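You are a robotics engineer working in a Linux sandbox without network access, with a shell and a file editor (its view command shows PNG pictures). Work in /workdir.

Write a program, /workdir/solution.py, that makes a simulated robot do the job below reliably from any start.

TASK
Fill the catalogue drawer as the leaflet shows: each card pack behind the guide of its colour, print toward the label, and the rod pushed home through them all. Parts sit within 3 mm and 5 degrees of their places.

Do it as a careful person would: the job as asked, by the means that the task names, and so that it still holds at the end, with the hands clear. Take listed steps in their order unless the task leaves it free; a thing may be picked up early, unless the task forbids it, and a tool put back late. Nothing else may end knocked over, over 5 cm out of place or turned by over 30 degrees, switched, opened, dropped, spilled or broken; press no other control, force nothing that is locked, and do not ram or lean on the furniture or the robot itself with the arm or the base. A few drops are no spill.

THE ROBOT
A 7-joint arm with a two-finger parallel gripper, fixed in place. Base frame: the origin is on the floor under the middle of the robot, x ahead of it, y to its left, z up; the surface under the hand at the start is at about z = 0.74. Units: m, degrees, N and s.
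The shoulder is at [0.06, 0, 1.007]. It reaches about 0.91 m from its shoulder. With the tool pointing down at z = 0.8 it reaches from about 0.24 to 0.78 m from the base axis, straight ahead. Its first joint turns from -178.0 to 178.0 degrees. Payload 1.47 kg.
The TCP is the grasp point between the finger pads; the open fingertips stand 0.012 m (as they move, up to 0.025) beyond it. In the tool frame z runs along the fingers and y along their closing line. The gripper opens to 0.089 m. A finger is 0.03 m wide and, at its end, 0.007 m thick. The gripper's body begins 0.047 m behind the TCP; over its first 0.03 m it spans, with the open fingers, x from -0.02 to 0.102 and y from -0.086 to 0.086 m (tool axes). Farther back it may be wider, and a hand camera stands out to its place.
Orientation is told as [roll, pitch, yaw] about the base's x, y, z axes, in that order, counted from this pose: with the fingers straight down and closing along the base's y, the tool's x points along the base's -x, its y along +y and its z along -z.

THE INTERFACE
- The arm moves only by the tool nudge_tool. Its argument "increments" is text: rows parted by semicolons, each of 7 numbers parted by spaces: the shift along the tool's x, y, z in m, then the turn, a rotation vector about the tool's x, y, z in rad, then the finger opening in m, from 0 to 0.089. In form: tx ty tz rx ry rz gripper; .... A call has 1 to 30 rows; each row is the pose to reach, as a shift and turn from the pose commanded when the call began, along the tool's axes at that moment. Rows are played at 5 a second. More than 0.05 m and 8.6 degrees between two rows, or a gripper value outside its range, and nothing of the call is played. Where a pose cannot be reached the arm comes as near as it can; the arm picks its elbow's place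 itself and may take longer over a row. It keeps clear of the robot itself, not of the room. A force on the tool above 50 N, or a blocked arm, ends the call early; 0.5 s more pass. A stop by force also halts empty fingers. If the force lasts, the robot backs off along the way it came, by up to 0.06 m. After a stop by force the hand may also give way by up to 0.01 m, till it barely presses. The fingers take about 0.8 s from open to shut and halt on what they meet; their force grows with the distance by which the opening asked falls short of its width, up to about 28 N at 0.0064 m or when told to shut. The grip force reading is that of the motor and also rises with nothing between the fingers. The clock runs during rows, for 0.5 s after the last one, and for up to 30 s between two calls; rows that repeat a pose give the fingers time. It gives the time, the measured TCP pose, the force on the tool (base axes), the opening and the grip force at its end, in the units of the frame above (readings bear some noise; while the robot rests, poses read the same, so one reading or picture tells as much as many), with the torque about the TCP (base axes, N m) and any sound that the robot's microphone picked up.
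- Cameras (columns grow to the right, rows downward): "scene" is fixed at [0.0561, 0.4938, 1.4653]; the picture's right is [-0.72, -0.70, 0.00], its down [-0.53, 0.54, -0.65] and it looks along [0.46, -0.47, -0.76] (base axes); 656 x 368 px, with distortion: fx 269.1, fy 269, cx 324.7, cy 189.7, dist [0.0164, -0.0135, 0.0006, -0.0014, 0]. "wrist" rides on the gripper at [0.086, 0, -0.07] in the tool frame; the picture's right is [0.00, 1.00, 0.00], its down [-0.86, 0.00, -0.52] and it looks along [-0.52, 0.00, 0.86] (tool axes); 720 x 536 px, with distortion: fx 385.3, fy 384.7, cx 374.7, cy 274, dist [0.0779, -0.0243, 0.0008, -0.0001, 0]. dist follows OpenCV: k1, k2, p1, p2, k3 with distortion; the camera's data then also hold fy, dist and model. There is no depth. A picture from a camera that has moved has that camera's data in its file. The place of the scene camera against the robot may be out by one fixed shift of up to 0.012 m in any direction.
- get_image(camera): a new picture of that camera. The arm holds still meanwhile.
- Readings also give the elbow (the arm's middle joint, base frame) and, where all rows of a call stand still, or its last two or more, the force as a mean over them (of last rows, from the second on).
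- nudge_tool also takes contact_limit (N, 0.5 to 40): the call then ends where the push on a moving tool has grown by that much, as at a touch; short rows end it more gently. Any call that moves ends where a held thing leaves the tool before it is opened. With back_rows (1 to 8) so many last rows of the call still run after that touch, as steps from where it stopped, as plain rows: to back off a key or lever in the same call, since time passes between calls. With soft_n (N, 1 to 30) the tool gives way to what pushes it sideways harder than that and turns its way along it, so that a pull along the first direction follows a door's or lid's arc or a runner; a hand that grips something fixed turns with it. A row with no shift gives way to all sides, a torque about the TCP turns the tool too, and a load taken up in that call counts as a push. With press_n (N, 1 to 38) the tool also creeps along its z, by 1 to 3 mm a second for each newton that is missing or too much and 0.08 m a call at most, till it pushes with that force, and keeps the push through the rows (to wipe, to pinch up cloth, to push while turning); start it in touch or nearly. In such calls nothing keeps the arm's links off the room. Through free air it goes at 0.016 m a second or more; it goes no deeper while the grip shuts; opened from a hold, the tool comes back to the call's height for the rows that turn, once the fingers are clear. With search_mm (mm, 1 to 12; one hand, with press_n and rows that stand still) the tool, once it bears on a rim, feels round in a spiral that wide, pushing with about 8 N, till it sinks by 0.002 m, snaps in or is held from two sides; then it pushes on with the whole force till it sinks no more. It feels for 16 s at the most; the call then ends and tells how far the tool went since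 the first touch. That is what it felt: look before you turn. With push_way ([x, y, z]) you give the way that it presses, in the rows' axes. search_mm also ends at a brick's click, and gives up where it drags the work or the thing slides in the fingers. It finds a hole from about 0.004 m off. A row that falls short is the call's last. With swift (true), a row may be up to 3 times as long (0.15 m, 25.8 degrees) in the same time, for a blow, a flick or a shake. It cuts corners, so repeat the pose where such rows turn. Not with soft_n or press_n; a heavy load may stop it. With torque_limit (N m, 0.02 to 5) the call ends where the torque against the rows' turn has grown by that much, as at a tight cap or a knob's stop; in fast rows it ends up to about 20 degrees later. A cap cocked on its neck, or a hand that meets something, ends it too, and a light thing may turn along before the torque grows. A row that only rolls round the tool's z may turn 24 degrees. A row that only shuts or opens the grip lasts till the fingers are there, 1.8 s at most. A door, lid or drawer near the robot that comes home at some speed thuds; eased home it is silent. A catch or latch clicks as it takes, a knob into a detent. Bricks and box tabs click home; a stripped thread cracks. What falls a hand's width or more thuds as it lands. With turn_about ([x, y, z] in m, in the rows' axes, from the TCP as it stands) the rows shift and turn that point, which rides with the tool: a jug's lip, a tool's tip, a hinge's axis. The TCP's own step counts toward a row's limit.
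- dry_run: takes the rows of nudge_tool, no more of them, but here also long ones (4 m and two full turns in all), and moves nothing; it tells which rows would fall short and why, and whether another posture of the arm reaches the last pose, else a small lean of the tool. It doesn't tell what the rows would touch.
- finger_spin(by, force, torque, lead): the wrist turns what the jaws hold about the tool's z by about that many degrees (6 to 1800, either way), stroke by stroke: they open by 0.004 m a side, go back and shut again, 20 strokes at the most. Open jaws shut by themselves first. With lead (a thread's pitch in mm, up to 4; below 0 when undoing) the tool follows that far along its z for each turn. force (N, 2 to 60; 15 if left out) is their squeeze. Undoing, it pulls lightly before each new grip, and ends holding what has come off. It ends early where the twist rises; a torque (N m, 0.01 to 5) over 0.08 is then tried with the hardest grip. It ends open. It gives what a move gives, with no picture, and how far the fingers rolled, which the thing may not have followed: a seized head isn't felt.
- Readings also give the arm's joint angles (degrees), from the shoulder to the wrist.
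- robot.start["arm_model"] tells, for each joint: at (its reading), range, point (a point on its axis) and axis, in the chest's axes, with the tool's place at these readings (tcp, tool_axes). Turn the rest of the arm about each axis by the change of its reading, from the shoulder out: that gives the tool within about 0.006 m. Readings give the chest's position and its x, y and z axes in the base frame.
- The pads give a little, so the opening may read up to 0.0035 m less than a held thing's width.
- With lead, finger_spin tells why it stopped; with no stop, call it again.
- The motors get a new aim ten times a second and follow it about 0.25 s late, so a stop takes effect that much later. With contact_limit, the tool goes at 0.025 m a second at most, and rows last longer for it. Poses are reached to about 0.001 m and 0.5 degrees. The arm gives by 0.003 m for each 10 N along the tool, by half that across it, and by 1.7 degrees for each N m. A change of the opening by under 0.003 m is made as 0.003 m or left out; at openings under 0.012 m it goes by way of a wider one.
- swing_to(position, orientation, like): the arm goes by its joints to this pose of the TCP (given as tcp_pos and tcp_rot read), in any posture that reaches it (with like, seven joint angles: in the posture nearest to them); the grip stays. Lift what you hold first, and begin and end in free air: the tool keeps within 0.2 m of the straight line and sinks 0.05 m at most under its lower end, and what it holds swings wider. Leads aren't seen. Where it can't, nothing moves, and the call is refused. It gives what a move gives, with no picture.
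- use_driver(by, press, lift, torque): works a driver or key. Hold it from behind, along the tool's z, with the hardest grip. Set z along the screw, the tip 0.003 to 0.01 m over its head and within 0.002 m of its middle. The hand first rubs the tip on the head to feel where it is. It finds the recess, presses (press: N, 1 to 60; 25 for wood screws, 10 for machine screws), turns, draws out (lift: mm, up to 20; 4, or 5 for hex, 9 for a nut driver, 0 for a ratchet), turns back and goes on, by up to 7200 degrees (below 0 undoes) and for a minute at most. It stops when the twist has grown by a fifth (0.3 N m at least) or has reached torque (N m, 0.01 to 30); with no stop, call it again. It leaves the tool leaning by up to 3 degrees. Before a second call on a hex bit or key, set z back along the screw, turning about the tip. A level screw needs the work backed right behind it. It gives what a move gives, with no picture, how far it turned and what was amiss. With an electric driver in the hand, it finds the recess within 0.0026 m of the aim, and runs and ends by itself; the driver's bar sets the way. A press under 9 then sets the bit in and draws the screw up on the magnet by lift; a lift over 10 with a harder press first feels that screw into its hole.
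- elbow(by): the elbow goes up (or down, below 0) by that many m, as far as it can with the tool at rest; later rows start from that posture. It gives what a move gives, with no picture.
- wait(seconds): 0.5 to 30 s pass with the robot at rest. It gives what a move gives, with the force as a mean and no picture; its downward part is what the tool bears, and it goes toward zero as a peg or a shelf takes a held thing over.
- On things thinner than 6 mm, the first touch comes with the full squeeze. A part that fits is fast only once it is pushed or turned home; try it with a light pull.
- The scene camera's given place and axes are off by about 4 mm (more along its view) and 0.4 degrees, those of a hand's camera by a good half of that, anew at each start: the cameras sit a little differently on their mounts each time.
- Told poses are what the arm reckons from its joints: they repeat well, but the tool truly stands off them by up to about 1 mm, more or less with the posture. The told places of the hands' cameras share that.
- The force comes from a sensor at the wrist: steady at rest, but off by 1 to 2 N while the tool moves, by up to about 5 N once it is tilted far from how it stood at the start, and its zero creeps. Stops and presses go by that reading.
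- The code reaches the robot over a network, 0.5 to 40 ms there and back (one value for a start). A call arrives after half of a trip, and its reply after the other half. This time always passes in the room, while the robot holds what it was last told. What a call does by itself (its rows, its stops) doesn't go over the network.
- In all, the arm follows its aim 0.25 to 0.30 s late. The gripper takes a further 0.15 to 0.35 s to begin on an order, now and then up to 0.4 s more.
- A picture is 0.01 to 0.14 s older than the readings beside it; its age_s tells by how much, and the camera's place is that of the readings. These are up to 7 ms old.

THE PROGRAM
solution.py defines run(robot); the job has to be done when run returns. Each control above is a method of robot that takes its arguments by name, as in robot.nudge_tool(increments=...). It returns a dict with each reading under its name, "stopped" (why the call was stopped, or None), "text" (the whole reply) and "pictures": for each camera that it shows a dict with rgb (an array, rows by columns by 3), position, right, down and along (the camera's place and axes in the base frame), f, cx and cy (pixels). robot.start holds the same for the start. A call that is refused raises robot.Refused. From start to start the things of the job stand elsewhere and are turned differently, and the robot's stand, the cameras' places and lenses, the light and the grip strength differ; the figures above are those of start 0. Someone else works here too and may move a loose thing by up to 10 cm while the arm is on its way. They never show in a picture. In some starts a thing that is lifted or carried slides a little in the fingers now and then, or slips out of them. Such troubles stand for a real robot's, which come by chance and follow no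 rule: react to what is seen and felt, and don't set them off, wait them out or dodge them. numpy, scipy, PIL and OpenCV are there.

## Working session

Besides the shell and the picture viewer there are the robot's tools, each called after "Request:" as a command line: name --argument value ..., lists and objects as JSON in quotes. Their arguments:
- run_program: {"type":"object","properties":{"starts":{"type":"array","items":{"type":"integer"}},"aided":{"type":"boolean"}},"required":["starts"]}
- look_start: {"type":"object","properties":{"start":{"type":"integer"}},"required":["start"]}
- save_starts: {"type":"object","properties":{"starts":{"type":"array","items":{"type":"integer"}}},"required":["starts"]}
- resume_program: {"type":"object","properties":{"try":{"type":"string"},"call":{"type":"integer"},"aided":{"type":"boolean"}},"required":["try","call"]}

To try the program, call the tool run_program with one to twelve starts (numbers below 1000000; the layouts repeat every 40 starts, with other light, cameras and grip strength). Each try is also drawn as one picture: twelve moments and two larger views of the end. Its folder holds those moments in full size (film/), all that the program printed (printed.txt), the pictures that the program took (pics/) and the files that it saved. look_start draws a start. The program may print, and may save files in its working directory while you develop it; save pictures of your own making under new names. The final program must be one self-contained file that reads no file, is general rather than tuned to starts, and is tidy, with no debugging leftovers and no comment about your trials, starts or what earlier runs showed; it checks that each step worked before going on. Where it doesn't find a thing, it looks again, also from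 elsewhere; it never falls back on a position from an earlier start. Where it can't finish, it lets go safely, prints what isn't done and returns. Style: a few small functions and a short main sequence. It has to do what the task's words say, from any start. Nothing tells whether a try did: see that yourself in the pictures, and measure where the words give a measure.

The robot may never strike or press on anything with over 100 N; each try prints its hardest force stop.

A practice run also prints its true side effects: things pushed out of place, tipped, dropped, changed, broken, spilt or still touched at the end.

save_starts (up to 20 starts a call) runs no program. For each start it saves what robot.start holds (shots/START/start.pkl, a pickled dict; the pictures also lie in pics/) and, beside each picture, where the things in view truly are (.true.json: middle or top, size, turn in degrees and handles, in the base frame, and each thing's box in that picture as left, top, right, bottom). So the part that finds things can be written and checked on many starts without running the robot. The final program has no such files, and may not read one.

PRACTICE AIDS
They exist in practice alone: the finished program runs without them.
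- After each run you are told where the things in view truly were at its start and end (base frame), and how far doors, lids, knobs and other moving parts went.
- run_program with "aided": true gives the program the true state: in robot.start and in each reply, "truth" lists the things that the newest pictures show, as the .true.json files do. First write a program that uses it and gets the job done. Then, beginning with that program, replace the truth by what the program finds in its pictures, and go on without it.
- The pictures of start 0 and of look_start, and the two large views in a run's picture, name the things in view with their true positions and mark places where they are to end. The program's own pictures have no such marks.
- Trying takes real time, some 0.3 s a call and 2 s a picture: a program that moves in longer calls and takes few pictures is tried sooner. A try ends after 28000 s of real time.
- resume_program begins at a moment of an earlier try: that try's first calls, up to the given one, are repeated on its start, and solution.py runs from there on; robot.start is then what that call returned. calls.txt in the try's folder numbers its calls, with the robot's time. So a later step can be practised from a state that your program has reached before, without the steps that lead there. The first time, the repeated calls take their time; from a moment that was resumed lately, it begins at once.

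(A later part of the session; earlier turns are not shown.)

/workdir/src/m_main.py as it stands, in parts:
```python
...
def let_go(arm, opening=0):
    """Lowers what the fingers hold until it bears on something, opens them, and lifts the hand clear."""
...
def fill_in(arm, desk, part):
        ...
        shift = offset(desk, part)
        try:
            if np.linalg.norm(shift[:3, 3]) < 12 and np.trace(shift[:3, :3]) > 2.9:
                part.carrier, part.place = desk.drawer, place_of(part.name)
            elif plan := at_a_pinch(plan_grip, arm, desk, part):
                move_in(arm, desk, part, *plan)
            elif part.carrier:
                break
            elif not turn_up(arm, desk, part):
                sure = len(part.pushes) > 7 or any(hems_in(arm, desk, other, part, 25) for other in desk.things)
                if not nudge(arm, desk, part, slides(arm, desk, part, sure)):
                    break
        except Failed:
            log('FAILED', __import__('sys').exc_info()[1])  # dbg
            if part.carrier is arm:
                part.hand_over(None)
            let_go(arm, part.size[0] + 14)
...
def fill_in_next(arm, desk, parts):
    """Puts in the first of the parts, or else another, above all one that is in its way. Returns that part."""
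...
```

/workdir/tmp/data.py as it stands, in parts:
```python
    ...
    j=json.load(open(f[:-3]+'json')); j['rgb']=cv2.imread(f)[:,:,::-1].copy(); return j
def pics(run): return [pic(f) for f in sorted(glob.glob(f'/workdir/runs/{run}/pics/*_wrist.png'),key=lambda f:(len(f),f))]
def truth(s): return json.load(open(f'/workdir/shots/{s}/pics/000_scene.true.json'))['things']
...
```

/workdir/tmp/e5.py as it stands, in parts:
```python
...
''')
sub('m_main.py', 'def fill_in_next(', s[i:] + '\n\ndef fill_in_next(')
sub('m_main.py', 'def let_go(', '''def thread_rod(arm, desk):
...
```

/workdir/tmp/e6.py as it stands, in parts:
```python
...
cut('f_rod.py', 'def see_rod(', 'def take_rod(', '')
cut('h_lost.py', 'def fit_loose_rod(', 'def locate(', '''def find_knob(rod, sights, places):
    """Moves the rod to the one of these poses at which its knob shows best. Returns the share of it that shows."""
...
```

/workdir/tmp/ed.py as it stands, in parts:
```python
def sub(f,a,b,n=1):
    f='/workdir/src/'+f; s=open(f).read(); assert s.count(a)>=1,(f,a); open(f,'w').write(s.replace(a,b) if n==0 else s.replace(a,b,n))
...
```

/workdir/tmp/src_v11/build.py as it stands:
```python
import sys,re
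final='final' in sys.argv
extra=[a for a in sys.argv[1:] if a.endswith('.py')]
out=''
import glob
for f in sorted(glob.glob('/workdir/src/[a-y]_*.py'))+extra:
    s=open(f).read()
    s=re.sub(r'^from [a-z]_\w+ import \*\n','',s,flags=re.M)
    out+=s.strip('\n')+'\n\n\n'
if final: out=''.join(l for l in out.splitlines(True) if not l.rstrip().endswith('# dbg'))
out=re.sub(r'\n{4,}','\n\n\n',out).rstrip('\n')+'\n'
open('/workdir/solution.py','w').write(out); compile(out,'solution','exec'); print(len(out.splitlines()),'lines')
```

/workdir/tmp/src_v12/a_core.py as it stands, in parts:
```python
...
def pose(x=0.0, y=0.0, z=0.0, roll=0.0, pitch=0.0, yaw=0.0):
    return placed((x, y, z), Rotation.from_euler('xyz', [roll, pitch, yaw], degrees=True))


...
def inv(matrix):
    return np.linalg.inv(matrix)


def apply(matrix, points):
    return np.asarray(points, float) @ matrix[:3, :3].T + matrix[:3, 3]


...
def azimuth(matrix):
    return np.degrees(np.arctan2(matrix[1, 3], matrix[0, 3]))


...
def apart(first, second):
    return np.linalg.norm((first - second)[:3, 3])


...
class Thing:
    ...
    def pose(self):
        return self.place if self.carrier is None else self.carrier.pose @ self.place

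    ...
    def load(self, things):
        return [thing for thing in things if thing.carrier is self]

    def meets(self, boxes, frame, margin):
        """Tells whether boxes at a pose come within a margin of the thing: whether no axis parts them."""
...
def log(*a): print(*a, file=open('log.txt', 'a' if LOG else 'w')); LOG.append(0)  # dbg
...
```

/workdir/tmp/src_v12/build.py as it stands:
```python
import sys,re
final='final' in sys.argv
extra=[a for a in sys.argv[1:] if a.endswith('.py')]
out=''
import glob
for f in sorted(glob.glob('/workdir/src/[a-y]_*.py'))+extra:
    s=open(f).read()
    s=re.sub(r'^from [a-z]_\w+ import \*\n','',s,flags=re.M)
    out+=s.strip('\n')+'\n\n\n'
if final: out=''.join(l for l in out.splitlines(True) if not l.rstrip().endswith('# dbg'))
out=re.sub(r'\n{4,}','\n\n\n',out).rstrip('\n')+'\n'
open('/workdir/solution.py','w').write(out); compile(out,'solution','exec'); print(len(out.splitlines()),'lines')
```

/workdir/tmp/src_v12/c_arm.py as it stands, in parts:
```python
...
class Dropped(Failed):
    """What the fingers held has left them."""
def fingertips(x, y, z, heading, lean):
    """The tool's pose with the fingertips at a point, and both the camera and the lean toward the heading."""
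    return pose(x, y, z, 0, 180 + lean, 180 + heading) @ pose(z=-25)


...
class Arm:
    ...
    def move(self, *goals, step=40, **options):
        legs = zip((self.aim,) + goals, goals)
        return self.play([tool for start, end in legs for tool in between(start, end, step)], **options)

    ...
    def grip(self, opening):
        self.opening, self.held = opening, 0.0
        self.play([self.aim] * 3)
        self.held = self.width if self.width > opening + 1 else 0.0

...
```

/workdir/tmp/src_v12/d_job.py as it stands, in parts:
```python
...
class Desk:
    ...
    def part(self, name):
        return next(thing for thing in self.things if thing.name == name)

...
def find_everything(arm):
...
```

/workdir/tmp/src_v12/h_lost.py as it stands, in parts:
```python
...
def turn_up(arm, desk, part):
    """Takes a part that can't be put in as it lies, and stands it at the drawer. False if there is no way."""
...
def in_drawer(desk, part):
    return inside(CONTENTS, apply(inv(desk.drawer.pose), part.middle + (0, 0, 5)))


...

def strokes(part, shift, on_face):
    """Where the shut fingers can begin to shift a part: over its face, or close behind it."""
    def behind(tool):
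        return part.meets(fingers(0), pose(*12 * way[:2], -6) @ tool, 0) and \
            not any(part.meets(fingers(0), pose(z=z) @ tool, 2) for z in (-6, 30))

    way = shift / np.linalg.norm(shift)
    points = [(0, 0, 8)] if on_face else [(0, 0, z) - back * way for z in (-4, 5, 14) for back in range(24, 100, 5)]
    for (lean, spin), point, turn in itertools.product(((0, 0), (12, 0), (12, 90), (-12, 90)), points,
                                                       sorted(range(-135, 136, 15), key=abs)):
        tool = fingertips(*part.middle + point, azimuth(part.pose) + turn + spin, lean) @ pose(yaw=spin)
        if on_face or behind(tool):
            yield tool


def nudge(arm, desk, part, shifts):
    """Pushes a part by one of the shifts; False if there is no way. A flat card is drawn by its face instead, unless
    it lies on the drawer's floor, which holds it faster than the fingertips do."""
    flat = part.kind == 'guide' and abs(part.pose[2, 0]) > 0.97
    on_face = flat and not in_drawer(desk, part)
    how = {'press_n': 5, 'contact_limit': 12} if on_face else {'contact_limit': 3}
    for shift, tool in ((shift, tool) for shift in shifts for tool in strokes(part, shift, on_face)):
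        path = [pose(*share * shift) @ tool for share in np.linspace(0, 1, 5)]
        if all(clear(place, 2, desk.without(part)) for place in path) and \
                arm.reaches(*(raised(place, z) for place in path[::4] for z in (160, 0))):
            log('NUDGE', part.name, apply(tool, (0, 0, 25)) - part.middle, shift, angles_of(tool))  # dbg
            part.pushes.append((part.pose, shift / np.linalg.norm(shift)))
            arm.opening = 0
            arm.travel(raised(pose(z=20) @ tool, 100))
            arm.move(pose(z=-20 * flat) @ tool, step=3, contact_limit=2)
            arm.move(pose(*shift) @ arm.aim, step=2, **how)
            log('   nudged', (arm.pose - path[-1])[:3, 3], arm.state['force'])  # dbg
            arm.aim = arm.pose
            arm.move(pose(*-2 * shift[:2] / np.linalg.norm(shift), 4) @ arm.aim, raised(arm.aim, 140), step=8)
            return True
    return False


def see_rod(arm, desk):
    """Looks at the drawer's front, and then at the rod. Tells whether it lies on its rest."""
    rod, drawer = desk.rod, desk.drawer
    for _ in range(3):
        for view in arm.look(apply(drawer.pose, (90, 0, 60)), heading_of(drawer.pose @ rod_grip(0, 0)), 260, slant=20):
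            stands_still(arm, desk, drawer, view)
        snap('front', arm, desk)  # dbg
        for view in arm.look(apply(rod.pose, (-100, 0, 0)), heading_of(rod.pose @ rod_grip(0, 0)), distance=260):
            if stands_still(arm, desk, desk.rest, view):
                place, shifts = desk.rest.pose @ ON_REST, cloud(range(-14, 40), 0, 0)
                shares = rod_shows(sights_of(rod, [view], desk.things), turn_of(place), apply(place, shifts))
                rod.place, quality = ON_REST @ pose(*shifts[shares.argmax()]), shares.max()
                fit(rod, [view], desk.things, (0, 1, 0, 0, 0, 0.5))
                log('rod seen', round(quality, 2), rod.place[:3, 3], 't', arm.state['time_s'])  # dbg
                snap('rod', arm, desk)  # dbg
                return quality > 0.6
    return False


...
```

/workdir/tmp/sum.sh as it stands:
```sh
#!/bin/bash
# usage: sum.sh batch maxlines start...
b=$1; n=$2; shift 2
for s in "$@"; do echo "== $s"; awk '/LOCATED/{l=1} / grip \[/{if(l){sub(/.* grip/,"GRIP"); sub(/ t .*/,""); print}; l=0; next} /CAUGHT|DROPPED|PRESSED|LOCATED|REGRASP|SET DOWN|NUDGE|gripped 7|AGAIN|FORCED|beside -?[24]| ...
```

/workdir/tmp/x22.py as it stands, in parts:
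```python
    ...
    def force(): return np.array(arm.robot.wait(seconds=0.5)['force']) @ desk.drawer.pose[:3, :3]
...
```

```bash
cd /workdir/runs/076_start1441 && ls pics/*_wrist.png | tr '\n' ' ' | sed 's/pics\///g; s/_wrist.png//g'; echo; grep -n -i "stopped\|left" calls.txt | head -20 | cut -c1-200; sed -n 100,135p calls.txt | cut -c1-150
```

```text
000 001 008 012 015 020 024 029 033 037 040 044 047 051 055 060 065 069 072 077 080 085 088 093 098 102 107 110 115 118 122 125 129 132 144 148 159 168 171 183 195 198 210 213 217 220 225 234 238 241 244 249 258 261 264 269 273 283 286 289 293 297 300 303 306 311 314 317 320 324 328 331 334 
100 160.8 s nudge_tool
101 161.5 s nudge_tool
102 161.6 s get_image
103 163.6 s nudge_tool
104 164.3 s nudge_tool
105 164.3 s get_image
106 170.7 s nudge_tool
107 171.5 s nudge_tool
108 171.5 s get_image
109 177.1 s nudge_tool
110 177.9 s nudge_tool
111 177.9 s get_image
112 182.6 s nudge_tool
113 183.5 s nudge_tool
114 187.7 s nudge_tool
115 189.5 s nudge_tool
116 191.9 s nudge_tool
117 193.7 s nudge_tool
118 195.4 s nudge_tool
119 199.6 s nudge_tool
120 200.4 s nudge_tool
121 200.4 s get_image
122 203.2 s nudge_tool
123 204.0 s nudge_tool
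124 204.0 s get_image
125 206.1 s nudge_tool
126 207.3 s nudge_tool
127 210.4 s nudge_tool
128 212.2 s nudge_tool
129 213.6 s nudge_tool
130 215.5 s nudge_tool
131 216.3 s nudge_tool
132 217.3 s nudge_tool
133 218.1 s nudge_tool
134 218.1 s get_image
135 219.8 s nudge_tool
```

View /workdir/runs/076_start1441/film.png

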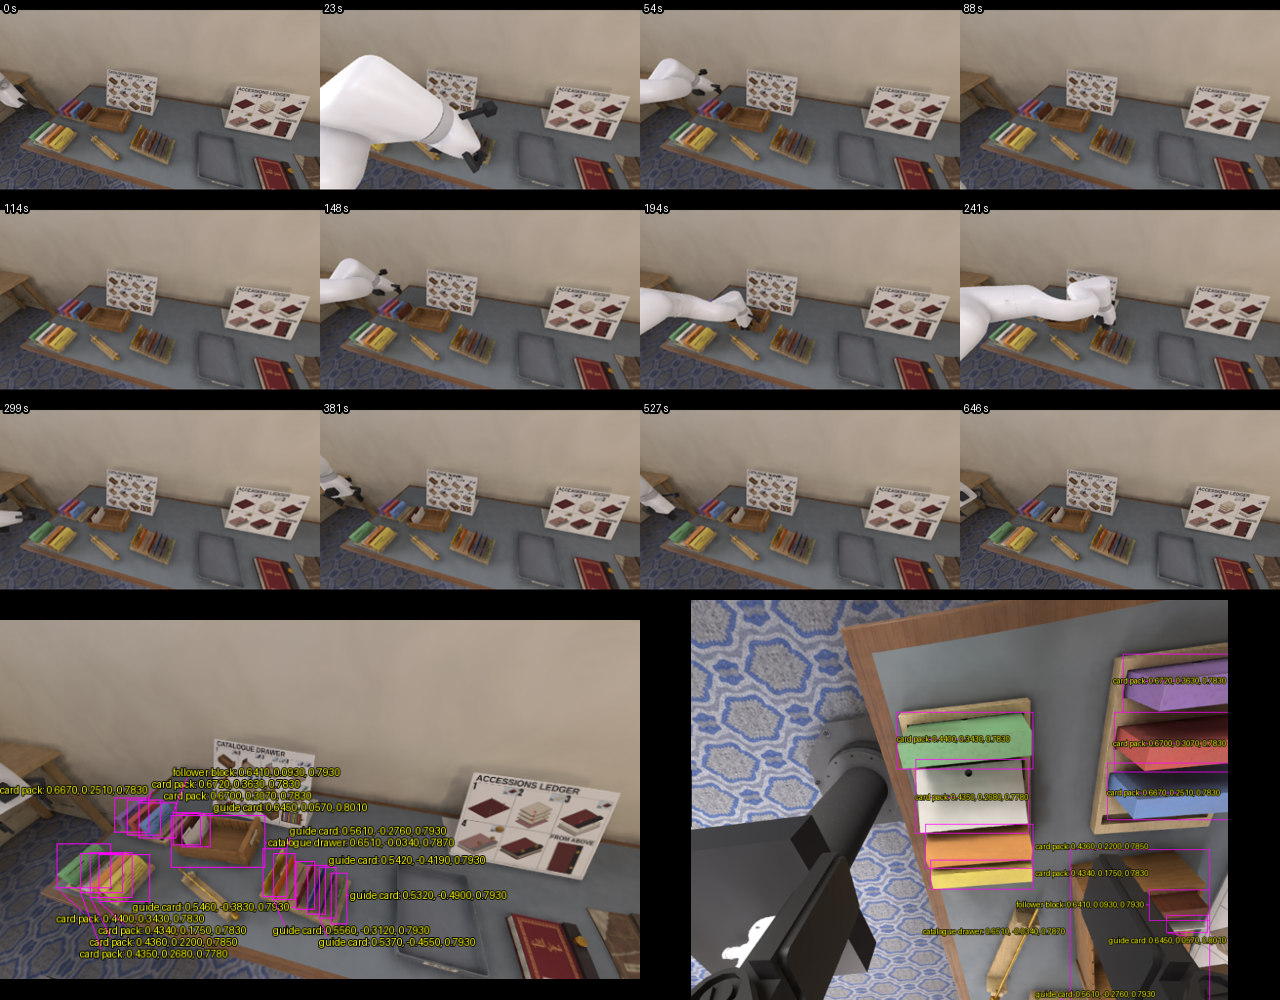

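```bash
cd /workdir/runs/076_start1441/pics && python - <<'E'
import cv2,numpy as np
ims=[]
for n in (198,210,213,220,225,234,244,258,269,283,293,297):
    im=cv2.resize(cv2.imread(f'{n:03d}_wrist.png'),None,fx=.55,fy=.55,interpolation=cv2.INTER_AREA); cv2.putText(im,str(n),(5,25),0,.8,(0,255,255),2); ims.append(im)
cv2.imwrite('/workdir/tmp/a.png',np.vstack([np.hstack(ims[i:i+4]) for i in (0,4,8)]))
E
sed -n 160,200p ../calls.txt | awk '{printf "%s:%s%s ",$1,$2,($4=="get_image"?"*":"")}'
```

```text
160:264.0 161:266.0 162:267.2 163:268.8 164:270.1 165:270.9 166:270.9* 167:274.0 168:274.8 169:274.8* 170:277.0 171:277.9 172:281.1 173:282.9 174:284.3 175:285.8 176:287.5 177:288.9 178:292.3 179:293.1 180:293.1* 181:296.4 182:297.2 183:297.2* 184:299.4 185:300.2 186:300.2* 187:304.4 188:305.1 189:305.2* 190:324.7 191:326.1 192:326.9 193:326.9* 194:361.4 195:362.6 196:367.4 197:369.3 198:372.7 199:375.7 200:376.4 
```

View /workdir/tmp/a.png

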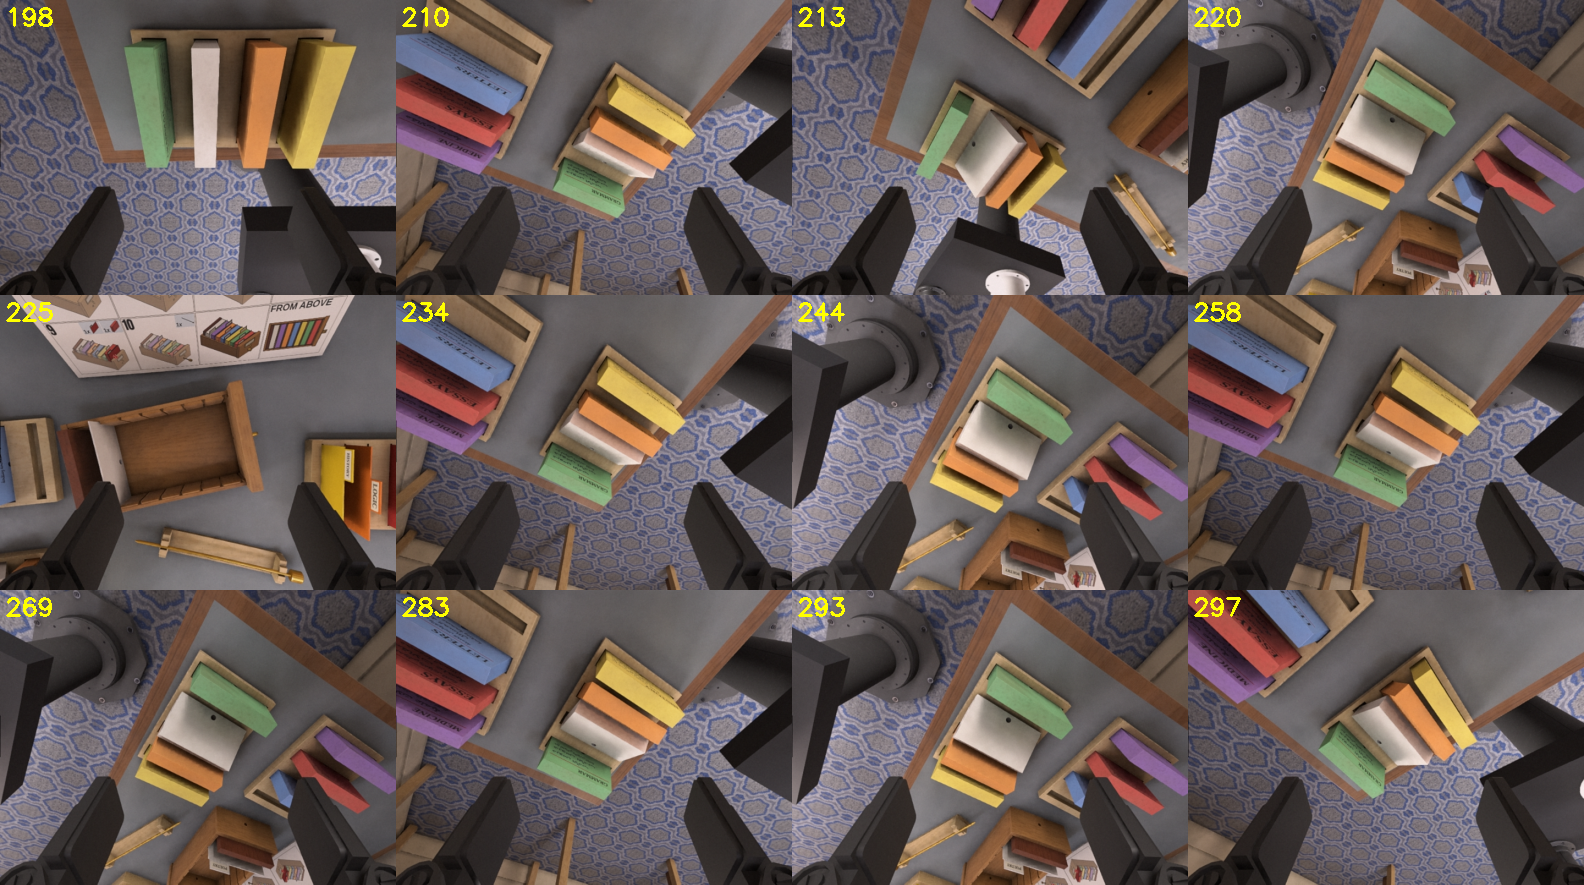

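```bash
cd /workdir/tmp && cat stress.py cfg.py x7.py res.py x24.py | cut -c1-200; cat mkcases.py | cut -c1-200
```

```text
class Slippery:
    """Practice only: opens the fingers in the middle of a carry."""
    def __init__(self, robot, seed):
        self.robot, self.rng, self.left, self.width = robot, np.random.default_rng(seed), None, 0.089
    def __getattr__(self, name):
        return getattr(self.robot, name)
    def nudge_tool(self, increments, **options):
        rows = [r.split() for r in increments.split(';')]
        moving = any(abs(float(v)) > 1e-4 for v in rows[-1][:3])
        if self.left is not None and float(rows[0][6]) == 0 and self.width > 0.001 and moving:
            if self.left < len(rows) or options:
                k = 0 if options else self.left
                self.left = None
                rows = (rows + [rows[-1]] * 3)[:k + 4]
                rows = [r[:6] + ['%.4f' % (self.width + 0.01) if i >= k else '0'] for i, r in enumerate(rows)]
                self.robot.nudge_tool(increments=';'.join(' '.join(r) for r in rows))
                state = self.robot.nudge_tool(increments='0 0 0 0 0 0 0;0 0 0 0 0 0 0')
                state['stopped'] = 'forced release'; self.width = state['width']
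                return state
            self.left -= len(rows)
        state = self.robot.nudge_tool(increments=increments, **options)
        self.width = state['width']
        return state
SEED, ROWS = 5, (2, 18)
CHANCE = lambda n: 0.35 if 'guide' in n else 0.08
real_run = run
def run(robot):
    robot = Slippery(robot, int(robot.start['tcp_pos'][0] * 1e4) + SEED)
    rng = robot.rng
    real = globals()['fetch']
    def forced(arm, part, grip, width):
        held = real(arm, part, grip, width)
        if held and part.name in todo:
            todo.remove(part.name); robot.left = int(rng.integers(*ROWS)); log('FORCED', part.name, robot.left)
        return held
    globals()['fetch'] = forced
    names = ['follower'] + [f'{colour} {kind}' for colour in TABS for kind in ('guide', 'pack')]
    todo = [n for n in names if rng.random() < CHANCE(n)]
    real_run(robot)
def resume(robot, run_, i, start=0):
    import pickle
    if 'arm_model' not in robot.start:
        robot.start['arm_model'] = pickle.load(open(f'/workdir/shots/{start}/start.pkl', 'rb'))['arm_model']
    arm = Arm(robot)
    tag, count, mount, tool, aim, width, L = pickle.load(open(f'/workdir/runs/{run_}/snaps.pkl', 'rb'))[i]
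    desk = Desk(); desk.things.append(desk.leaflet)
    for t, (n, b, p, c, f) in zip(desk.things, L): t.name, t.boxes, t.faint, t.carrier, t.place = n, b, f, None, p
    for t, (n, b, p, c, f) in zip(desk.things, L):
        if c is not None: t.carrier = desk.things[c] if isinstance(c, int) else Thing('hand', [], tool); t.move_to(p)
    import os
    col = pickle.load(open(f'/workdir/runs/{run_}/colours.pkl', 'rb')) if os.path.exists(f'/workdir/runs/{run_}/colours.pkl') else {k: np.array(v) * 0.009 for k, v in PACKS.items()}
    for t in desk.things: t.colour = col.get(t.name)
    arm.mount[:] = mount; arm.count = 0
    print('resumed', tag, np.abs(tool - arm.pose)[:3, 3])
    if width < 60: arm.opening = 0
    return arm, desk
def run(robot):
    run_, i, name, _ = min(CASES, key=lambda c: np.linalg.norm(1000 * np.array(robot.start['tcp_pos']) - c[3]))
    arm, desk = resume(robot, run_, i, int(run_[9:]) % 40)
    to_do = ['follower', *(f'{colour} {kind}' for colour in TABS for kind in ('guide', 'pack'))]
    to_do = [name] + [n for n in to_do if n != name and desk.part(n).carrier is not desk.drawer]
    for _ in range(4):
        done = fill_in_next(arm, desk, [desk.part(n) for n in to_do]).name; to_do.remove(done); print(done, end='; ')
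        if all(desk.part(n).carrier for n in to_do): print('OK'); break
    let_go(arm)
# usage: mkcases.py 55_266:4 ... -> cases.py + prints try/call for resume_program
import sys,pickle
out=[]
for arg in sys.argv[1:]:
    r,k=arg.split(':'); run='0%s_start%s'%tuple(r.split('_')); d=f'/workdir/runs/{run}'
    S=pickle.load(open(d+'/snaps.pkl','rb')); i=[n for n,s in enumerate(S) if s[0]=='located'][int(k)]
    name=[' '.join(l.split()[1:3]) if l.split()[2] in('guide','pack') else l.split()[1] for l in open(d+'/log.txt') if l.startswith('LOCATED')][int(k)]
    call=[l.split() for l in open(d+'/calls.txt') if 'get_image' in l][S[i][1]-1]
    out.append((run,i,name,S[i][3][:3,3].round(1).tolist())); print(run,call[0],name)
open('cases.py','w').write('CASES = '+repr(out)+'\n')
```

```bash
cd /workdir/src && PYTHONPATH=/workdir/tmp python - <<'E'
from ed import *
sub('h_lost.py','''def strokes(part, shift, on_face):
    """Where the shut fingers can begin to shift a part: over its face, or close behind it."""''','''def strokes(part, shift, spots):
    """Where the shut fingers can begin to shift a part: at one of the spots on top of it, or else close behind it."""''')
sub('h_lost.py','''    points = [(0, 0, 8)] if on_face else [(0, 0, z) - back * way for z in (-4, 5, 14) for back in range(24, 100, 5)]''','''    points = spots or [part.middle + (0, 0, z) - back * way for z in (-4, 5, 14) for back in range(24, 100, 5)]''')
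sub('h_lost.py','''fingertips(*part.middle + point, azimuth(part.pose) + turn + spin, lean) @ pose(yaw=spin)
        if on_face or behind(tool):''','''fingertips(*point, azimuth(part.pose) + turn + spin, lean) @ pose(yaw=spin)
        if spots or behind(tool):''')
sub('h_lost.py','''def nudge(arm, desk, part, shifts):
    """Pushes a part by one of the shifts; False if there is no way. A flat card is drawn by its face instead, unless
    it lies on the drawer's floor, which holds it faster than the fingertips do."""
    flat = part.kind == 'guide' and abs(part.pose[2, 0]) > 0.97
    on_face = flat and not in_drawer(desk, part)
    how = {'press_n': 5, 'contact_limit': 12} if on_face else {'contact_limit': 3}
    for shift, tool in ((shift, tool) for shift in shifts for tool in strokes(part, shift, on_face)):''','''def nudge(arm, desk, part, shifts, spots=()):
    """Pushes a part by one of the shifts, or draws it by a spot on top; False if there is no way.

    A flat card is drawn, unless it lies on the drawer's floor, which holds it faster than the fingertips do."""
    flat = part.kind == 'guide' and abs(part.pose[2, 0]) > 0.97
    if flat and not in_drawer(desk, part):
        spots = [part.middle + (0, 0, 8)]
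    how = {'press_n': 5, 'contact_limit': 12} if spots else {'contact_limit': 3}
    for shift, tool in ((shift, tool) for shift in shifts for tool in strokes(part, shift, spots)):''')
sub('h_lost.py','pose(z=-20 * flat) @ tool','pose(z=-20 if flat or spots else 0) @ tool')
sub('h_lost.py','''def see_rod(arm, desk):''','''def set_upright(arm, desk, part):
    """Draws a pack that leans over in a stand upright by its upper edge. False if it doesn't lean so."""
    (thickness, _, top), (lean, slope, _) = part.size, part.pose[2, :3]
    if part.kind == 'guide' or len(part.pushes) > 2 or not 0.1 < abs(lean) < 0.8 or abs(slope) > 0.25 or \\
            not any(stand.meets(part.boxes, part.pose, 4) for stand in desk.stands):
        return False
    spots = [apply(part.pose, (np.sign(lean) * thickness / 2, y, top)) for y in (0, -25, 25)]
    return nudge(arm, desk, part, [-top * part.pose[:3, 2] * (1, 1, 0)], spots)


def see_rod(arm, desk):''')
sub('m_main.py','elif not turn_up(arm, desk, part):','elif not set_upright(arm, desk, part) and not turn_up(arm, desk, part):')
E
cat > ../tmp/x25.py <<'E'
def run(robot):
    rng = np.random.default_rng(int(robot.start['tcp_pos'][0] * 1e4) + 1)
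    real = globals()['fetch']
    arm = Arm(robot); desk = find_everything(arm)
    to_do = ['follower', 'white pack', 'purple pack', 'orange pack', 'blue pack', 'yellow pack', 'red pack']; force = to_do[:5]
    def forced(arm, part, grip, width):
        home = part.pose; stand = part.carrier
        held = real(arm, part, grip, width)
        if held and part.name in force and stand:
            force.remove(part.name)
            sides = [np.sign((inv(home) @ t.pose)[0, 3]) for t in stand.load(desk.things) if apart(t.pose, home) < 60]
            if not sides: return held
            s = rng.choice(sides); x, tilt, z = rng.uniform(-8, 6), rng.uniform(14, 20), rng.uniform(22, 45)
            arm.move(home @ pose(s * x, 0, z, pitch=s * tilt) @ grip, step=4, contact_limit=4)
            log('FORCED', part.name, round(x), round(tilt), round(z))
            arm.grip(width + 6)
            raise Dropped('test')
        return held
    globals()['fetch'] = forced
    try:
        while to_do and (force and to_do[0] in force or not all(desk.part(n).carrier for n in to_do)):
            to_do.remove(fill_in_next(arm, desk, [desk.part(name) for name in to_do]).name)
    except Failed as f: print(f)
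    print(to_do); let_go(arm)
E
python build.py ../tmp/x25.py
```

```text
1800 lines
```

Request:
run_program --starts '[1441,1,13,24]'

```text
start 1441: the program ran to its end; ended at 198 s after 114 calls; force stops 0; side effects: none; picture: runs/077_start1441/film.png
truly, at the start (base frame, m): catalogue drawer middle [0.652, -0.034, 0.787], turned -88.0 degrees; guide card middle [0.546, -0.384, 0.793], turned -98.0 degrees; card pack middle [0.67, 0.307, 0.783], turned -92.0 degrees; guide card middle [0.531, -0.491, 0.793], turned -98.0 degrees; card pack middle [0.441, 0.343, 0.783], turned -92.0 degrees; guide card middle [0.561, -0.277, 0.793], turned -98.0 degrees; card pack middle [0.435, 0.176, 0.783], turned -92.0 degrees; guide card middle [0.541, -0.419, 0.793], turned -98.0 degrees; card pack middle [0.667, 0.251, 0.783], turned -92.0 degrees; guide card middle [0.556, -0.312, 0.793], turned -98.0 degrees; card pack middle [0.437, 0.232, 0.783], turned -92.0 degrees; guide card middle [0.536, -0.455, 0.793], turned -98.0 degrees; card pack middle [0.672, 0.363, 0.783], turned -92.0 degrees; guide card middle [0.551, -0.348, 0.793], turned -98.0 degrees; card pack middle [0.439, 0.288, 0.783], turned -92.0 degrees; follower block middle [0.665, 0.195, 0.785], turned -92.0 degrees
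truly, at the end (base frame, m): catalogue drawer middle [0.652, -0.034, 0.787], turned -88.0 degrees; guide card middle [0.546, -0.384, 0.793], turned -98.0 degrees; card pack middle [0.67, 0.307, 0.783], turned -92.0 degrees; guide card middle [0.531, -0.491, 0.793], turned -98.0 degrees; card pack middle [0.441, 0.343, 0.783], turned -92.0 degrees; guide card middle [0.561, -0.277, 0.793], turned -98.0 degrees; card pack middle [0.435, 0.176, 0.783], turned -92.0 degrees; guide card middle [0.541, -0.419, 0.793], turned -98.0 degrees; card pack middle [0.668, 0.262, 0.785], turned -92.0 degrees; guide card middle [0.556, -0.312, 0.793], turned -98.0 degrees; card pack middle [0.437, 0.232, 0.783], turned -92.0 degrees; guide card middle [0.536, -0.455, 0.793], turned -98.0 degrees; card pack middle [0.672, 0.363, 0.783], turned -92.0 degrees; guide card middle [0.551, -0.348, 0.793], turned -98.0 degrees; card pack middle [0.439, 0.288, 0.783], turned -92.0 degrees; follower block middle [0.666, 0.219, 0.78], turned -92.0 degrees
the follower has fallen and was not found again
['follower', 'white pack', 'purple pack', 'orange pack', 'blue pack', 'yellow pack', 'red pack']

start 1: the program ran to its end; ended at 1282 s after 438 calls; force stops 0; side effects: none; picture: runs/077_start1/film.png
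truly, at the start (base frame, m): catalogue drawer middle [0.652, -0.034, 0.787], turned -88.0 degrees; guide card middle [0.546, -0.384, 0.793], turned -98.0 degrees; card pack middle [0.67, 0.307, 0.783], turned -92.0 degrees; guide card middle [0.531, -0.491, 0.793], turned -98.0 degrees; card pack middle [0.441, 0.343, 0.783], turned -92.0 degrees; guide card middle [0.561, -0.277, 0.793], turned -98.0 degrees; card pack middle [0.435, 0.176, 0.783], turned -92.0 degrees; guide card middle [0.541, -0.419, 0.793], turned -98.0 degrees; card pack middle [0.667, 0.251, 0.783], turned -92.0 degrees; guide card middle [0.556, -0.312, 0.793], turned -98.0 degrees; card pack middle [0.437, 0.232, 0.783], turned -92.0 degrees; guide card middle [0.536, -0.455, 0.793], turned -98.0 degrees; card pack middle [0.672, 0.363, 0.783], turned -92.0 degrees; guide card middle [0.551, -0.348, 0.793], turned -98.0 degrees; card pack middle [0.439, 0.288, 0.783], turned -92.0 degrees; follower block middle [0.665, 0.195, 0.785], turned -92.0 degrees
truly, at the end (base frame, m): catalogue drawer middle [0.651, -0.04, 0.787], turned -86.0 degrees; guide card middle [0.546, -0.384, 0.793], turned -98.0 degrees; card pack middle [0.669, 0.295, 0.785], turned -92.0 degrees; guide card middle [0.531, -0.491, 0.793], turned -98.0 degrees; card pack middle [0.441, 0.343, 0.783], turned -92.0 degrees; guide card middle [0.561, -0.277, 0.793], turned -98.0 degrees; card pack middle [0.435, 0.176, 0.783], turned -92.0 degrees; guide card middle [0.541, -0.419, 0.793], turned -98.0 degrees; card pack middle [0.667, 0.251, 0.783], turned -92.0 degrees; guide card middle [0.556, -0.312, 0.793], turned -98.0 degrees; card pack middle [0.648, 0.003, 0.791], turned 94.0 degrees; guide card middle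 [0.536, -0.455, 0.793], turned -98.0 degrees; card pack middle [0.67, 0.344, 0.777], turned -92.0 degrees; guide card middle [0.551, -0.348, 0.793], turned -98.0 degrees; card pack middle [0.644, 0.065, 0.791], turned -86.0 degrees; follower block middle [0.678, -0.083, 0.761], turned 3.0 degrees
the follower cannot be taken as it lies
['follower', 'purple pack', 'blue pack', 'yellow pack', 'red pack']

start 13: the program ran to its end; ended at 942 s after 392 calls; force stops 0; side effects: none; picture: runs/077_start13/film.png
truly, at the start (base frame, m): catalogue drawer middle [0.576, -0.085, 0.787], turned -80.0 degrees; guide card middle [0.425, -0.422, 0.793], turned -106.0 degrees; card pack middle [0.598, 0.259, 0.783], turned -60.0 degrees; guide card middle [0.396, -0.526, 0.793], turned -106.0 degrees; card pack middle [0.389, 0.331, 0.783], turned -91.0 degrees; guide card middle [0.455, -0.318, 0.793], turned -106.0 degrees; card pack middle [0.388, 0.163, 0.783], turned -91.0 degrees; guide card middle [0.415, -0.456, 0.793], turned -106.0 degrees; card pack middle [0.626, 0.211, 0.783], turned -60.0 degrees; guide card middle [0.445, -0.353, 0.793], turned -106.0 degrees; card pack middle [0.388, 0.219, 0.783], turned -91.0 degrees; guide card middle [0.405, -0.491, 0.793], turned -106.0 degrees; card pack middle [0.569, 0.307, 0.783], turned -60.0 degrees; guide card middle [0.435, -0.387, 0.793], turned -106.0 degrees; card pack middle [0.389, 0.275, 0.783], turned -91.0 degrees; follower block middle [0.654, 0.162, 0.785], turned -60.0 degrees
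truly, at the end (base frame, m): catalogue drawer middle [0.576, -0.085, 0.787], turned -80.0 degrees; guide card middle [0.425, -0.422, 0.793], turned -106.0 degrees; card pack middle [0.598, 0.259, 0.783], turned -60.0 degrees; guide card middle [0.396, -0.526, 0.793], turned -106.0 degrees; card pack middle [0.389, 0.331, 0.783], turned -91.0 degrees; guide card middle [0.455, -0.318, 0.793], turned -106.0 degrees; card pack middle [0.388, 0.163, 0.783], turned -91.0 degrees; guide card middle [0.415, -0.456, 0.793], turned -106.0 degrees; card pack middle [0.619, 0.221, 0.786], turned -60.0 degrees; guide card middle [0.445, -0.353, 0.793], turned -106.0 degrees; card pack middle [0.388, 0.207, 0.785], turned -91.0 degrees; guide card middle [0.405, -0.491, 0.793], turned -106.0 degrees; card pack middle [0.569, 0.307, 0.783], turned -60.0 degrees; guide card middle [0.435, -0.387, 0.793], turned -106.0 degrees; card pack middle [0.389, 0.256, 0.777], turned -91.0 degrees; follower block middle [0.554, 0.04, 0.793], turned -80.0 degrees
the white pack has fallen and was not found again
['white pack', 'purple pack', 'orange pack', 'blue pack', 'yellow pack', 'red pack']

start 24: the program ran to its end; ended at 2519 s after 1032 calls; force stops 0; side effects: none; picture: runs/077_start24/film.png
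truly, at the start (base frame, m): catalogue drawer middle [0.587, 0.003, 0.787], turned -89.0 degrees; guide card middle [0.492, -0.409, 0.793], turned -114.0 degrees; card pack middle [0.629, 0.325, 0.783], turned -91.0 degrees; guide card middle [0.448, -0.508, 0.793], turned -114.0 degrees; card pack middle [0.39, 0.335, 0.783], turned -89.0 degrees; guide card middle [0.535, -0.31, 0.793], turned -114.0 degrees; card pack middle [0.393, 0.167, 0.783], turned -89.0 degrees; guide card middle [0.477, -0.442, 0.793], turned -114.0 degrees; card pack middle [0.628, 0.269, 0.783], turned -91.0 degrees; guide card middle [0.521, -0.343, 0.793], turned -114.0 degrees; card pack middle [0.392, 0.223, 0.783], turned -89.0 degrees; guide card middle [0.463, -0.475, 0.793], turned -114.0 degrees; card pack middle [0.63, 0.381, 0.783], turned -91.0 degrees; guide card middle [0.506, -0.376, 0.793], turned -114.0 degrees; card pack middle [0.391, 0.279, 0.783], turned -89.0 degrees; follower block middle [0.626, 0.213, 0.785], turned -91.0 degrees
truly, at the end (base frame, m): catalogue drawer middle [0.588, -0.007, 0.787], turned -92.0 degrees; guide card middle [0.492, -0.409, 0.793], turned -114.0 degrees; card pack middle [0.631, 0.345, 0.786], turned -92.0 degrees; guide card middle [0.448, -0.508, 0.793], turned -114.0 degrees; card pack middle [0.39, 0.336, 0.783], turned -89.0 degrees; guide card middle [0.535, -0.31, 0.793], turned -114.0 degrees; card pack middle [0.393, 0.168, 0.783], turned -89.0 degrees; guide card middle [0.477, -0.442, 0.793], turned -114.0 degrees; card pack middle [0.632, 0.295, 0.777], turned -92.0 degrees; guide card middle [0.521, -0.343, 0.793], turned -114.0 degrees; card pack middle [0.59, 0.035, 0.791], turned -92.0 degrees; guide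 card middle [0.463, -0.475, 0.793], turned -114.0 degrees; card pack middle [0.633, 0.388, 0.783], turned -92.0 degrees; guide card middle [0.506, -0.376, 0.793], turned -114.0 degrees; card pack middle [0.591, 0.098, 0.791], turned -92.0 degrees; follower block middle [0.59, 0.119, 0.793], turned -91.0 degrees
the blue pack has fallen and was not found again
['purple pack', 'blue pack', 'yellow pack', 'red pack']
```

```bash
cd /workdir; tmp/sum.sh 077 40 1441 1 13 24 | grep -v "^PRESSED\|^$" | cut -c1-240 | head -150
```

```text
== 1441
FORCED follower -7 18 45
FAILED test | LOC 0.46 0.44 [656 189 756] [-1 -42 -91] | LOC 0.51 0.44 [663 183 748] [0.2 -46 -94] | LOC 0.44 0.45 [664 188 754] [0. -51 -92] | LOC 0.43 0.42 [664 188 755] [0.4 -51 -92]
== 1
FORCED follower 0 16 36
FAILED test | LOC 0.91 0.53 [666 197 776] [179 67 87]
NUDGE follower [84 -2 5] [-90 3 0.] [180 -12 1] | LOC 0.87 0.43 [579 185 767] [173 75 86] | REGRASP 78 [-164 -16 -1] [-90 0. 135] | GRIP [7 -31 39] [90 -0 105] |  gripped 78 16 [-0, 2, 0.2] | down -0 | LOC 0.87 0.61 [715 -55 761] [176 90 0.
AGAIN near drawer [5 -1]
NUDGE follower [-5 83 -4] [3 -44 -0] [180 0. -4] | LOC 0.74 0.5 [715 -80 761] [178 90 0.]
NUDGE follower [-5 83 -4] [3 -44 -0] [180 0. -6] | LOC 0.67 0.51 [715 -80 761] [178 90 0.]
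NUDGE follower [-62 30 -4] [40 -19 -0] [180 0. 98] | LOC 0.83 0.5 [717 -80 761] [176 90 0.]
NUDGE follower [-57 -38 -4] [37 25 0.] [180 0. 98] | LOC 0.83 0.5 [717 -80 761] [176 90 0.]
WAIT follower | LOC 0.85 0.51 [717 -80 761] [176 90 0.]
WAIT follower | GRIP [0. 0. 61] [180 0. 90]
FORCED white pack -3 17 22
FAILED test | LOC 0.91 0.18 [441 287 745] [0. -0 -92] | GRIP [0. 0. 61] [180 0. 90] | LOC 0.84 0.5 [717 -79 761] [175 90 0.]
WAIT follower | LOC 0.83 0.51 [717 -80 761] [176 90 0.]
WAIT follower | GRIP [0. 0. 61] [180 -10 90]
FORCED purple pack -7 15 41
FAILED test | LOC 0.88 0.55 [672 379 759] [0.9 60 -91]
WAIT purple pack | GRIP [0. 0. 61] [180 0. 90]
FORCED orange pack 3 17 23
FAILED test | LOC 0.77 0.64 [440 303 770] [92 90 0.] | REGRASP 75 [-180 -60 -2] [-90 0. 180] | GRIP [2 -21 37] [90 -0 150] |  gripped 74 15 [1, 0.0, 5] | down -0 | LOC 0.84 0.52 [696 -154 896] [-90 -0 94] | GRIP [0. 0. 61] [180 -40 90] | LO
WAIT follower | LOC 0.8 0.48 [717 -80 763] [-129 85 55]
WAIT follower | LOC 0.84 0.54 [672 381 763] [0.7 62 -91]
WAIT purple pack
WAIT blue pack
WAIT yellow pack
WAIT red pack
== 13
FORCED follower -5 16 40
FAILED test | LOC 0.44 0.43 [656 157 754] [0.3 -52 -59] | LOC 0.49 0.43 [659 151 749] [-0 -51 -58] | LOC 0.41 0.4 [659 152 750] [0. -52 -59] | LOC 0.6 0.45 [659 151 749] [-0 -52 -59]
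WAIT follower | LOC 0.91 0.22 [626 209 750] [-0 -21 -59]
NUDGE blue pack [-1 2 39] [13 -23 -0] [180 0. 18] | LOC 0.94 0.22 [626 209 750] [-0 -21 -59]
NUDGE blue pack [-1 2 39] [13 -23 -0] [180 0. 18] | LOC 0.92 0.22 [627 208 750] [-0 -22 -59]
NUDGE blue pack [-1 2 39] [14 -24 -0] [180 0. 18] | LOC 0.87 0.22 [627 209 750] [-0 -21 -59]
NUDGE blue pack [-72 -42 5] [38 22 0.] [180 0. 33] | LOC 0.86 0.22 [629 209 750] [-0 -21 -59]
NUDGE blue pack [72 42 5] [-38 -22 0.] [180 0. 33] | LOC 0.91 0.22 [626 208 750] [-0 -21 -59]
WAIT blue pack
WAIT red pack | LOC 0.94 0.38 [656 157 755] [0.2 -51 -59]
NUDGE follower [-13 22 29] [31 -52 -0] [-168 0. 28] | LOC 0.95 0.49 [656 156 755] [0.1 -53 -59]
NUDGE follower [-13 23 29] [31 -53 -0] [-168 0. 28] | LOC 0.96 0.5 [656 157 755] [0.1 -53 -59] | REGRASP 78 [-139 -23 11] [-90 0. 180] | GRIP [2 17 39] [-90 -0 60] |  gripped 76 15 [-0, -1, 5] | down 0.2 | LOC 0.78 0.66 [634 -192 896] [-89 
FORCED white pack -2 19 39
FAILED test | LOC 0.37 0.43 [389 286 755] [-0 54 -90] | LOC 0.34 0.45 [382 286 755] [-0 55 -90] | LOC 0.3 0.41 [389 286 755] [-0 54 -90] | LOC 0.37 0.46 [388 286 755] [-0 54 -90]
== 24
FORCED follower -2 14 35
FAILED test | LOC 0.78 0.52 [626 222 758] [0.9 64 -90]
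NUDGE follower [-84 2 -4] [140 -3 -0] [180 0. 19] | LOC 0.88 0.51 [631 222 759] [0.5 68 -89]
NUDGE follower [81 -47 -4] [-38 22 0.] [180 0. 34] | LOC 0.85 0.52 [624 224 760] [0.9 72 -90]
NUDGE follower [1 44 5] [-1 -45 0.] [180 0. 4] | LOC 0.84 0.53 [624 224 760] [1 73 -89]
NUDGE follower [78 42 -4] [-78 -43 0.] [180 0. -55] | LOC 0.89 0.54 [624 224 761] [1 74 -89]
WAIT follower | GRIP [0. 0. 61] [180 0. 90]
FORCED blue pack -7 18 24
FAILED test | LOC 0.61 0.47 [627 261 758] [-0 -46 -91] | REGRASP 75 [-126 -30 -35] [-90 0. 180] | GRIP [13 -31 37] [-90 0. 45] |  gripped 72 1 [-0, -1, -1] | LOC 0.55 0.45 [628 262 758] [-0 -43 -91] | LOC 0.51 0.47 [628 262 758] [-1 -42 -90
NUDGE blue pack [26 16 35] [-2 -52 -0] [180 0. -7] | LOC 0.63 0.46 [629 264 758] [-1 -47 -91] | REGRASP 75 [-127 -30 -36] [-90 0. 180] | GRIP [13 -31 37] [-90 0. 45] |  gripped 72 1 [-1, -2, -0] | LOC 0.65 0.45 [629 265 758] [-1 -47 -91] | 
NUDGE blue pack [1 18 35] [-2 -53 -0] [180 0. -7] | LOC 0.62 0.46 [630 265 757] [-1 -50 -91]
NUDGE blue pack [-83 3 -4] [139 -5 -0] [180 0. 7] | LOC 0.58 0.45 [631 265 758] [-1 -51 -91]
NUDGE blue pack [66 -42 -4] [-38 24 0.] [180 0. 22] | LOC 0.62 0.46 [630 265 758] [-1 -48 -91] | REGRASP 75 [-129 -31 -35] [-90 0. 135] | GRIP [13 -31 37] [-90 0. 45] |  gripped 72 0.9 [-0, -2, -1]
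WAIT blue pack
WAIT red pack | LOC 0.84 0.48 [624 221 776] [178 68 88] | REGRASP 78 [-158 -0 -0] [-0 90 0.] | GRIP [11 60 39] [90 0. 90] |  gripped 78 18 [-1, 1, 0.5] | down 0.4 | LOC 0.68 0.92 [588 -75 841] [78 89 -11]
AGAIN near drawer [8 1] | REGRASP 78 [179 29 0.1] [90 0. 0.] | GRIP [12 -17 39] [90 0. 60] |  gripped 78 16 [0.0, -0, 0.1] | down  | LOC 0.86 0.45 [624 -124 897] [90 -0 -92] | GRIP [0. 0. 54] [180 20 90]
FORCED white pack -1 19 27
FAILED test | LOC 0.35 0.48 [391 290 756] [0.3 54 -88] | LOC 0.35 0.47 [391 291 757] [0.2 54 -88] | LOC 0.48 0.45 [390 285 766] [1 -12 -89] | LOC 0.59 0.49 [391 294 755] [0.7 55 -88]
WAIT white pack | LOC 0.93 0.34 [392 226 751] [-0 23 -89]
NUDGE orange pack [0.1 -3 39] [-0 29 -0] [180 0. 30] | LOC 0.9 0.28 [392 221 746] [0.2 0.4 -88] | GRIP [0. 0. 66] [180 0. 90]
CAUGHT orange pack 116 | down 0.7 | LOC 0.91 0.44 [585 -122 834] [0.2 -0 -91] | GRIP [0. 0. 61] [180 0. 90] | LOC 0.76 0.55 [391 292 770] [88 90 0.] | REGRASP 75 [180 30 1] [90 0. 0.] | GRIP [2 -16 37] [90 0. 60] |  gripped 74 16 [-0, 0.0, 
AGAIN near pack stand [4 -0] | GRIP [0. 0. 61] [180 -15 90] | LOC 0.88 0.23 [632 387 747] [-0 -0 -92] | GRIP [0. 0. 61] [180 -10 90] | LOC 0.88 0.24 [634 392 748] [1 3 -92] | GRIP [0. -3 61] [180 0. 90] | LOC 0.86 0.24 [632 388 747] [0.1 -0
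WAIT purple pack | LOC 0.9 0.24 [634 392 748] [1 3 -92] | GRIP [0. 0. 61] [180 -10 90] | LOC 0.92 0.24 [634 392 747] [1 3 -92] | GRIP [0. 3 61] [180 -10 90] | LOC 0.82 0.24 [632 387 747] [-0 -0 -92] | GRIP [0. 3 61] [180 -15 90] | LOC 0.81 
WAIT purple pack | LOC 0.55 0.46 [630 266 758] [-0 -47 -91] | LOC 0.51 0.48 [631 265 756] [-1 -48 -91] | LOC 0.33 0.48 [631 265 757] [0.4 -55 -92] | LOC 0.46 0.47 [631 265 757] [-0 -49 -91]
```

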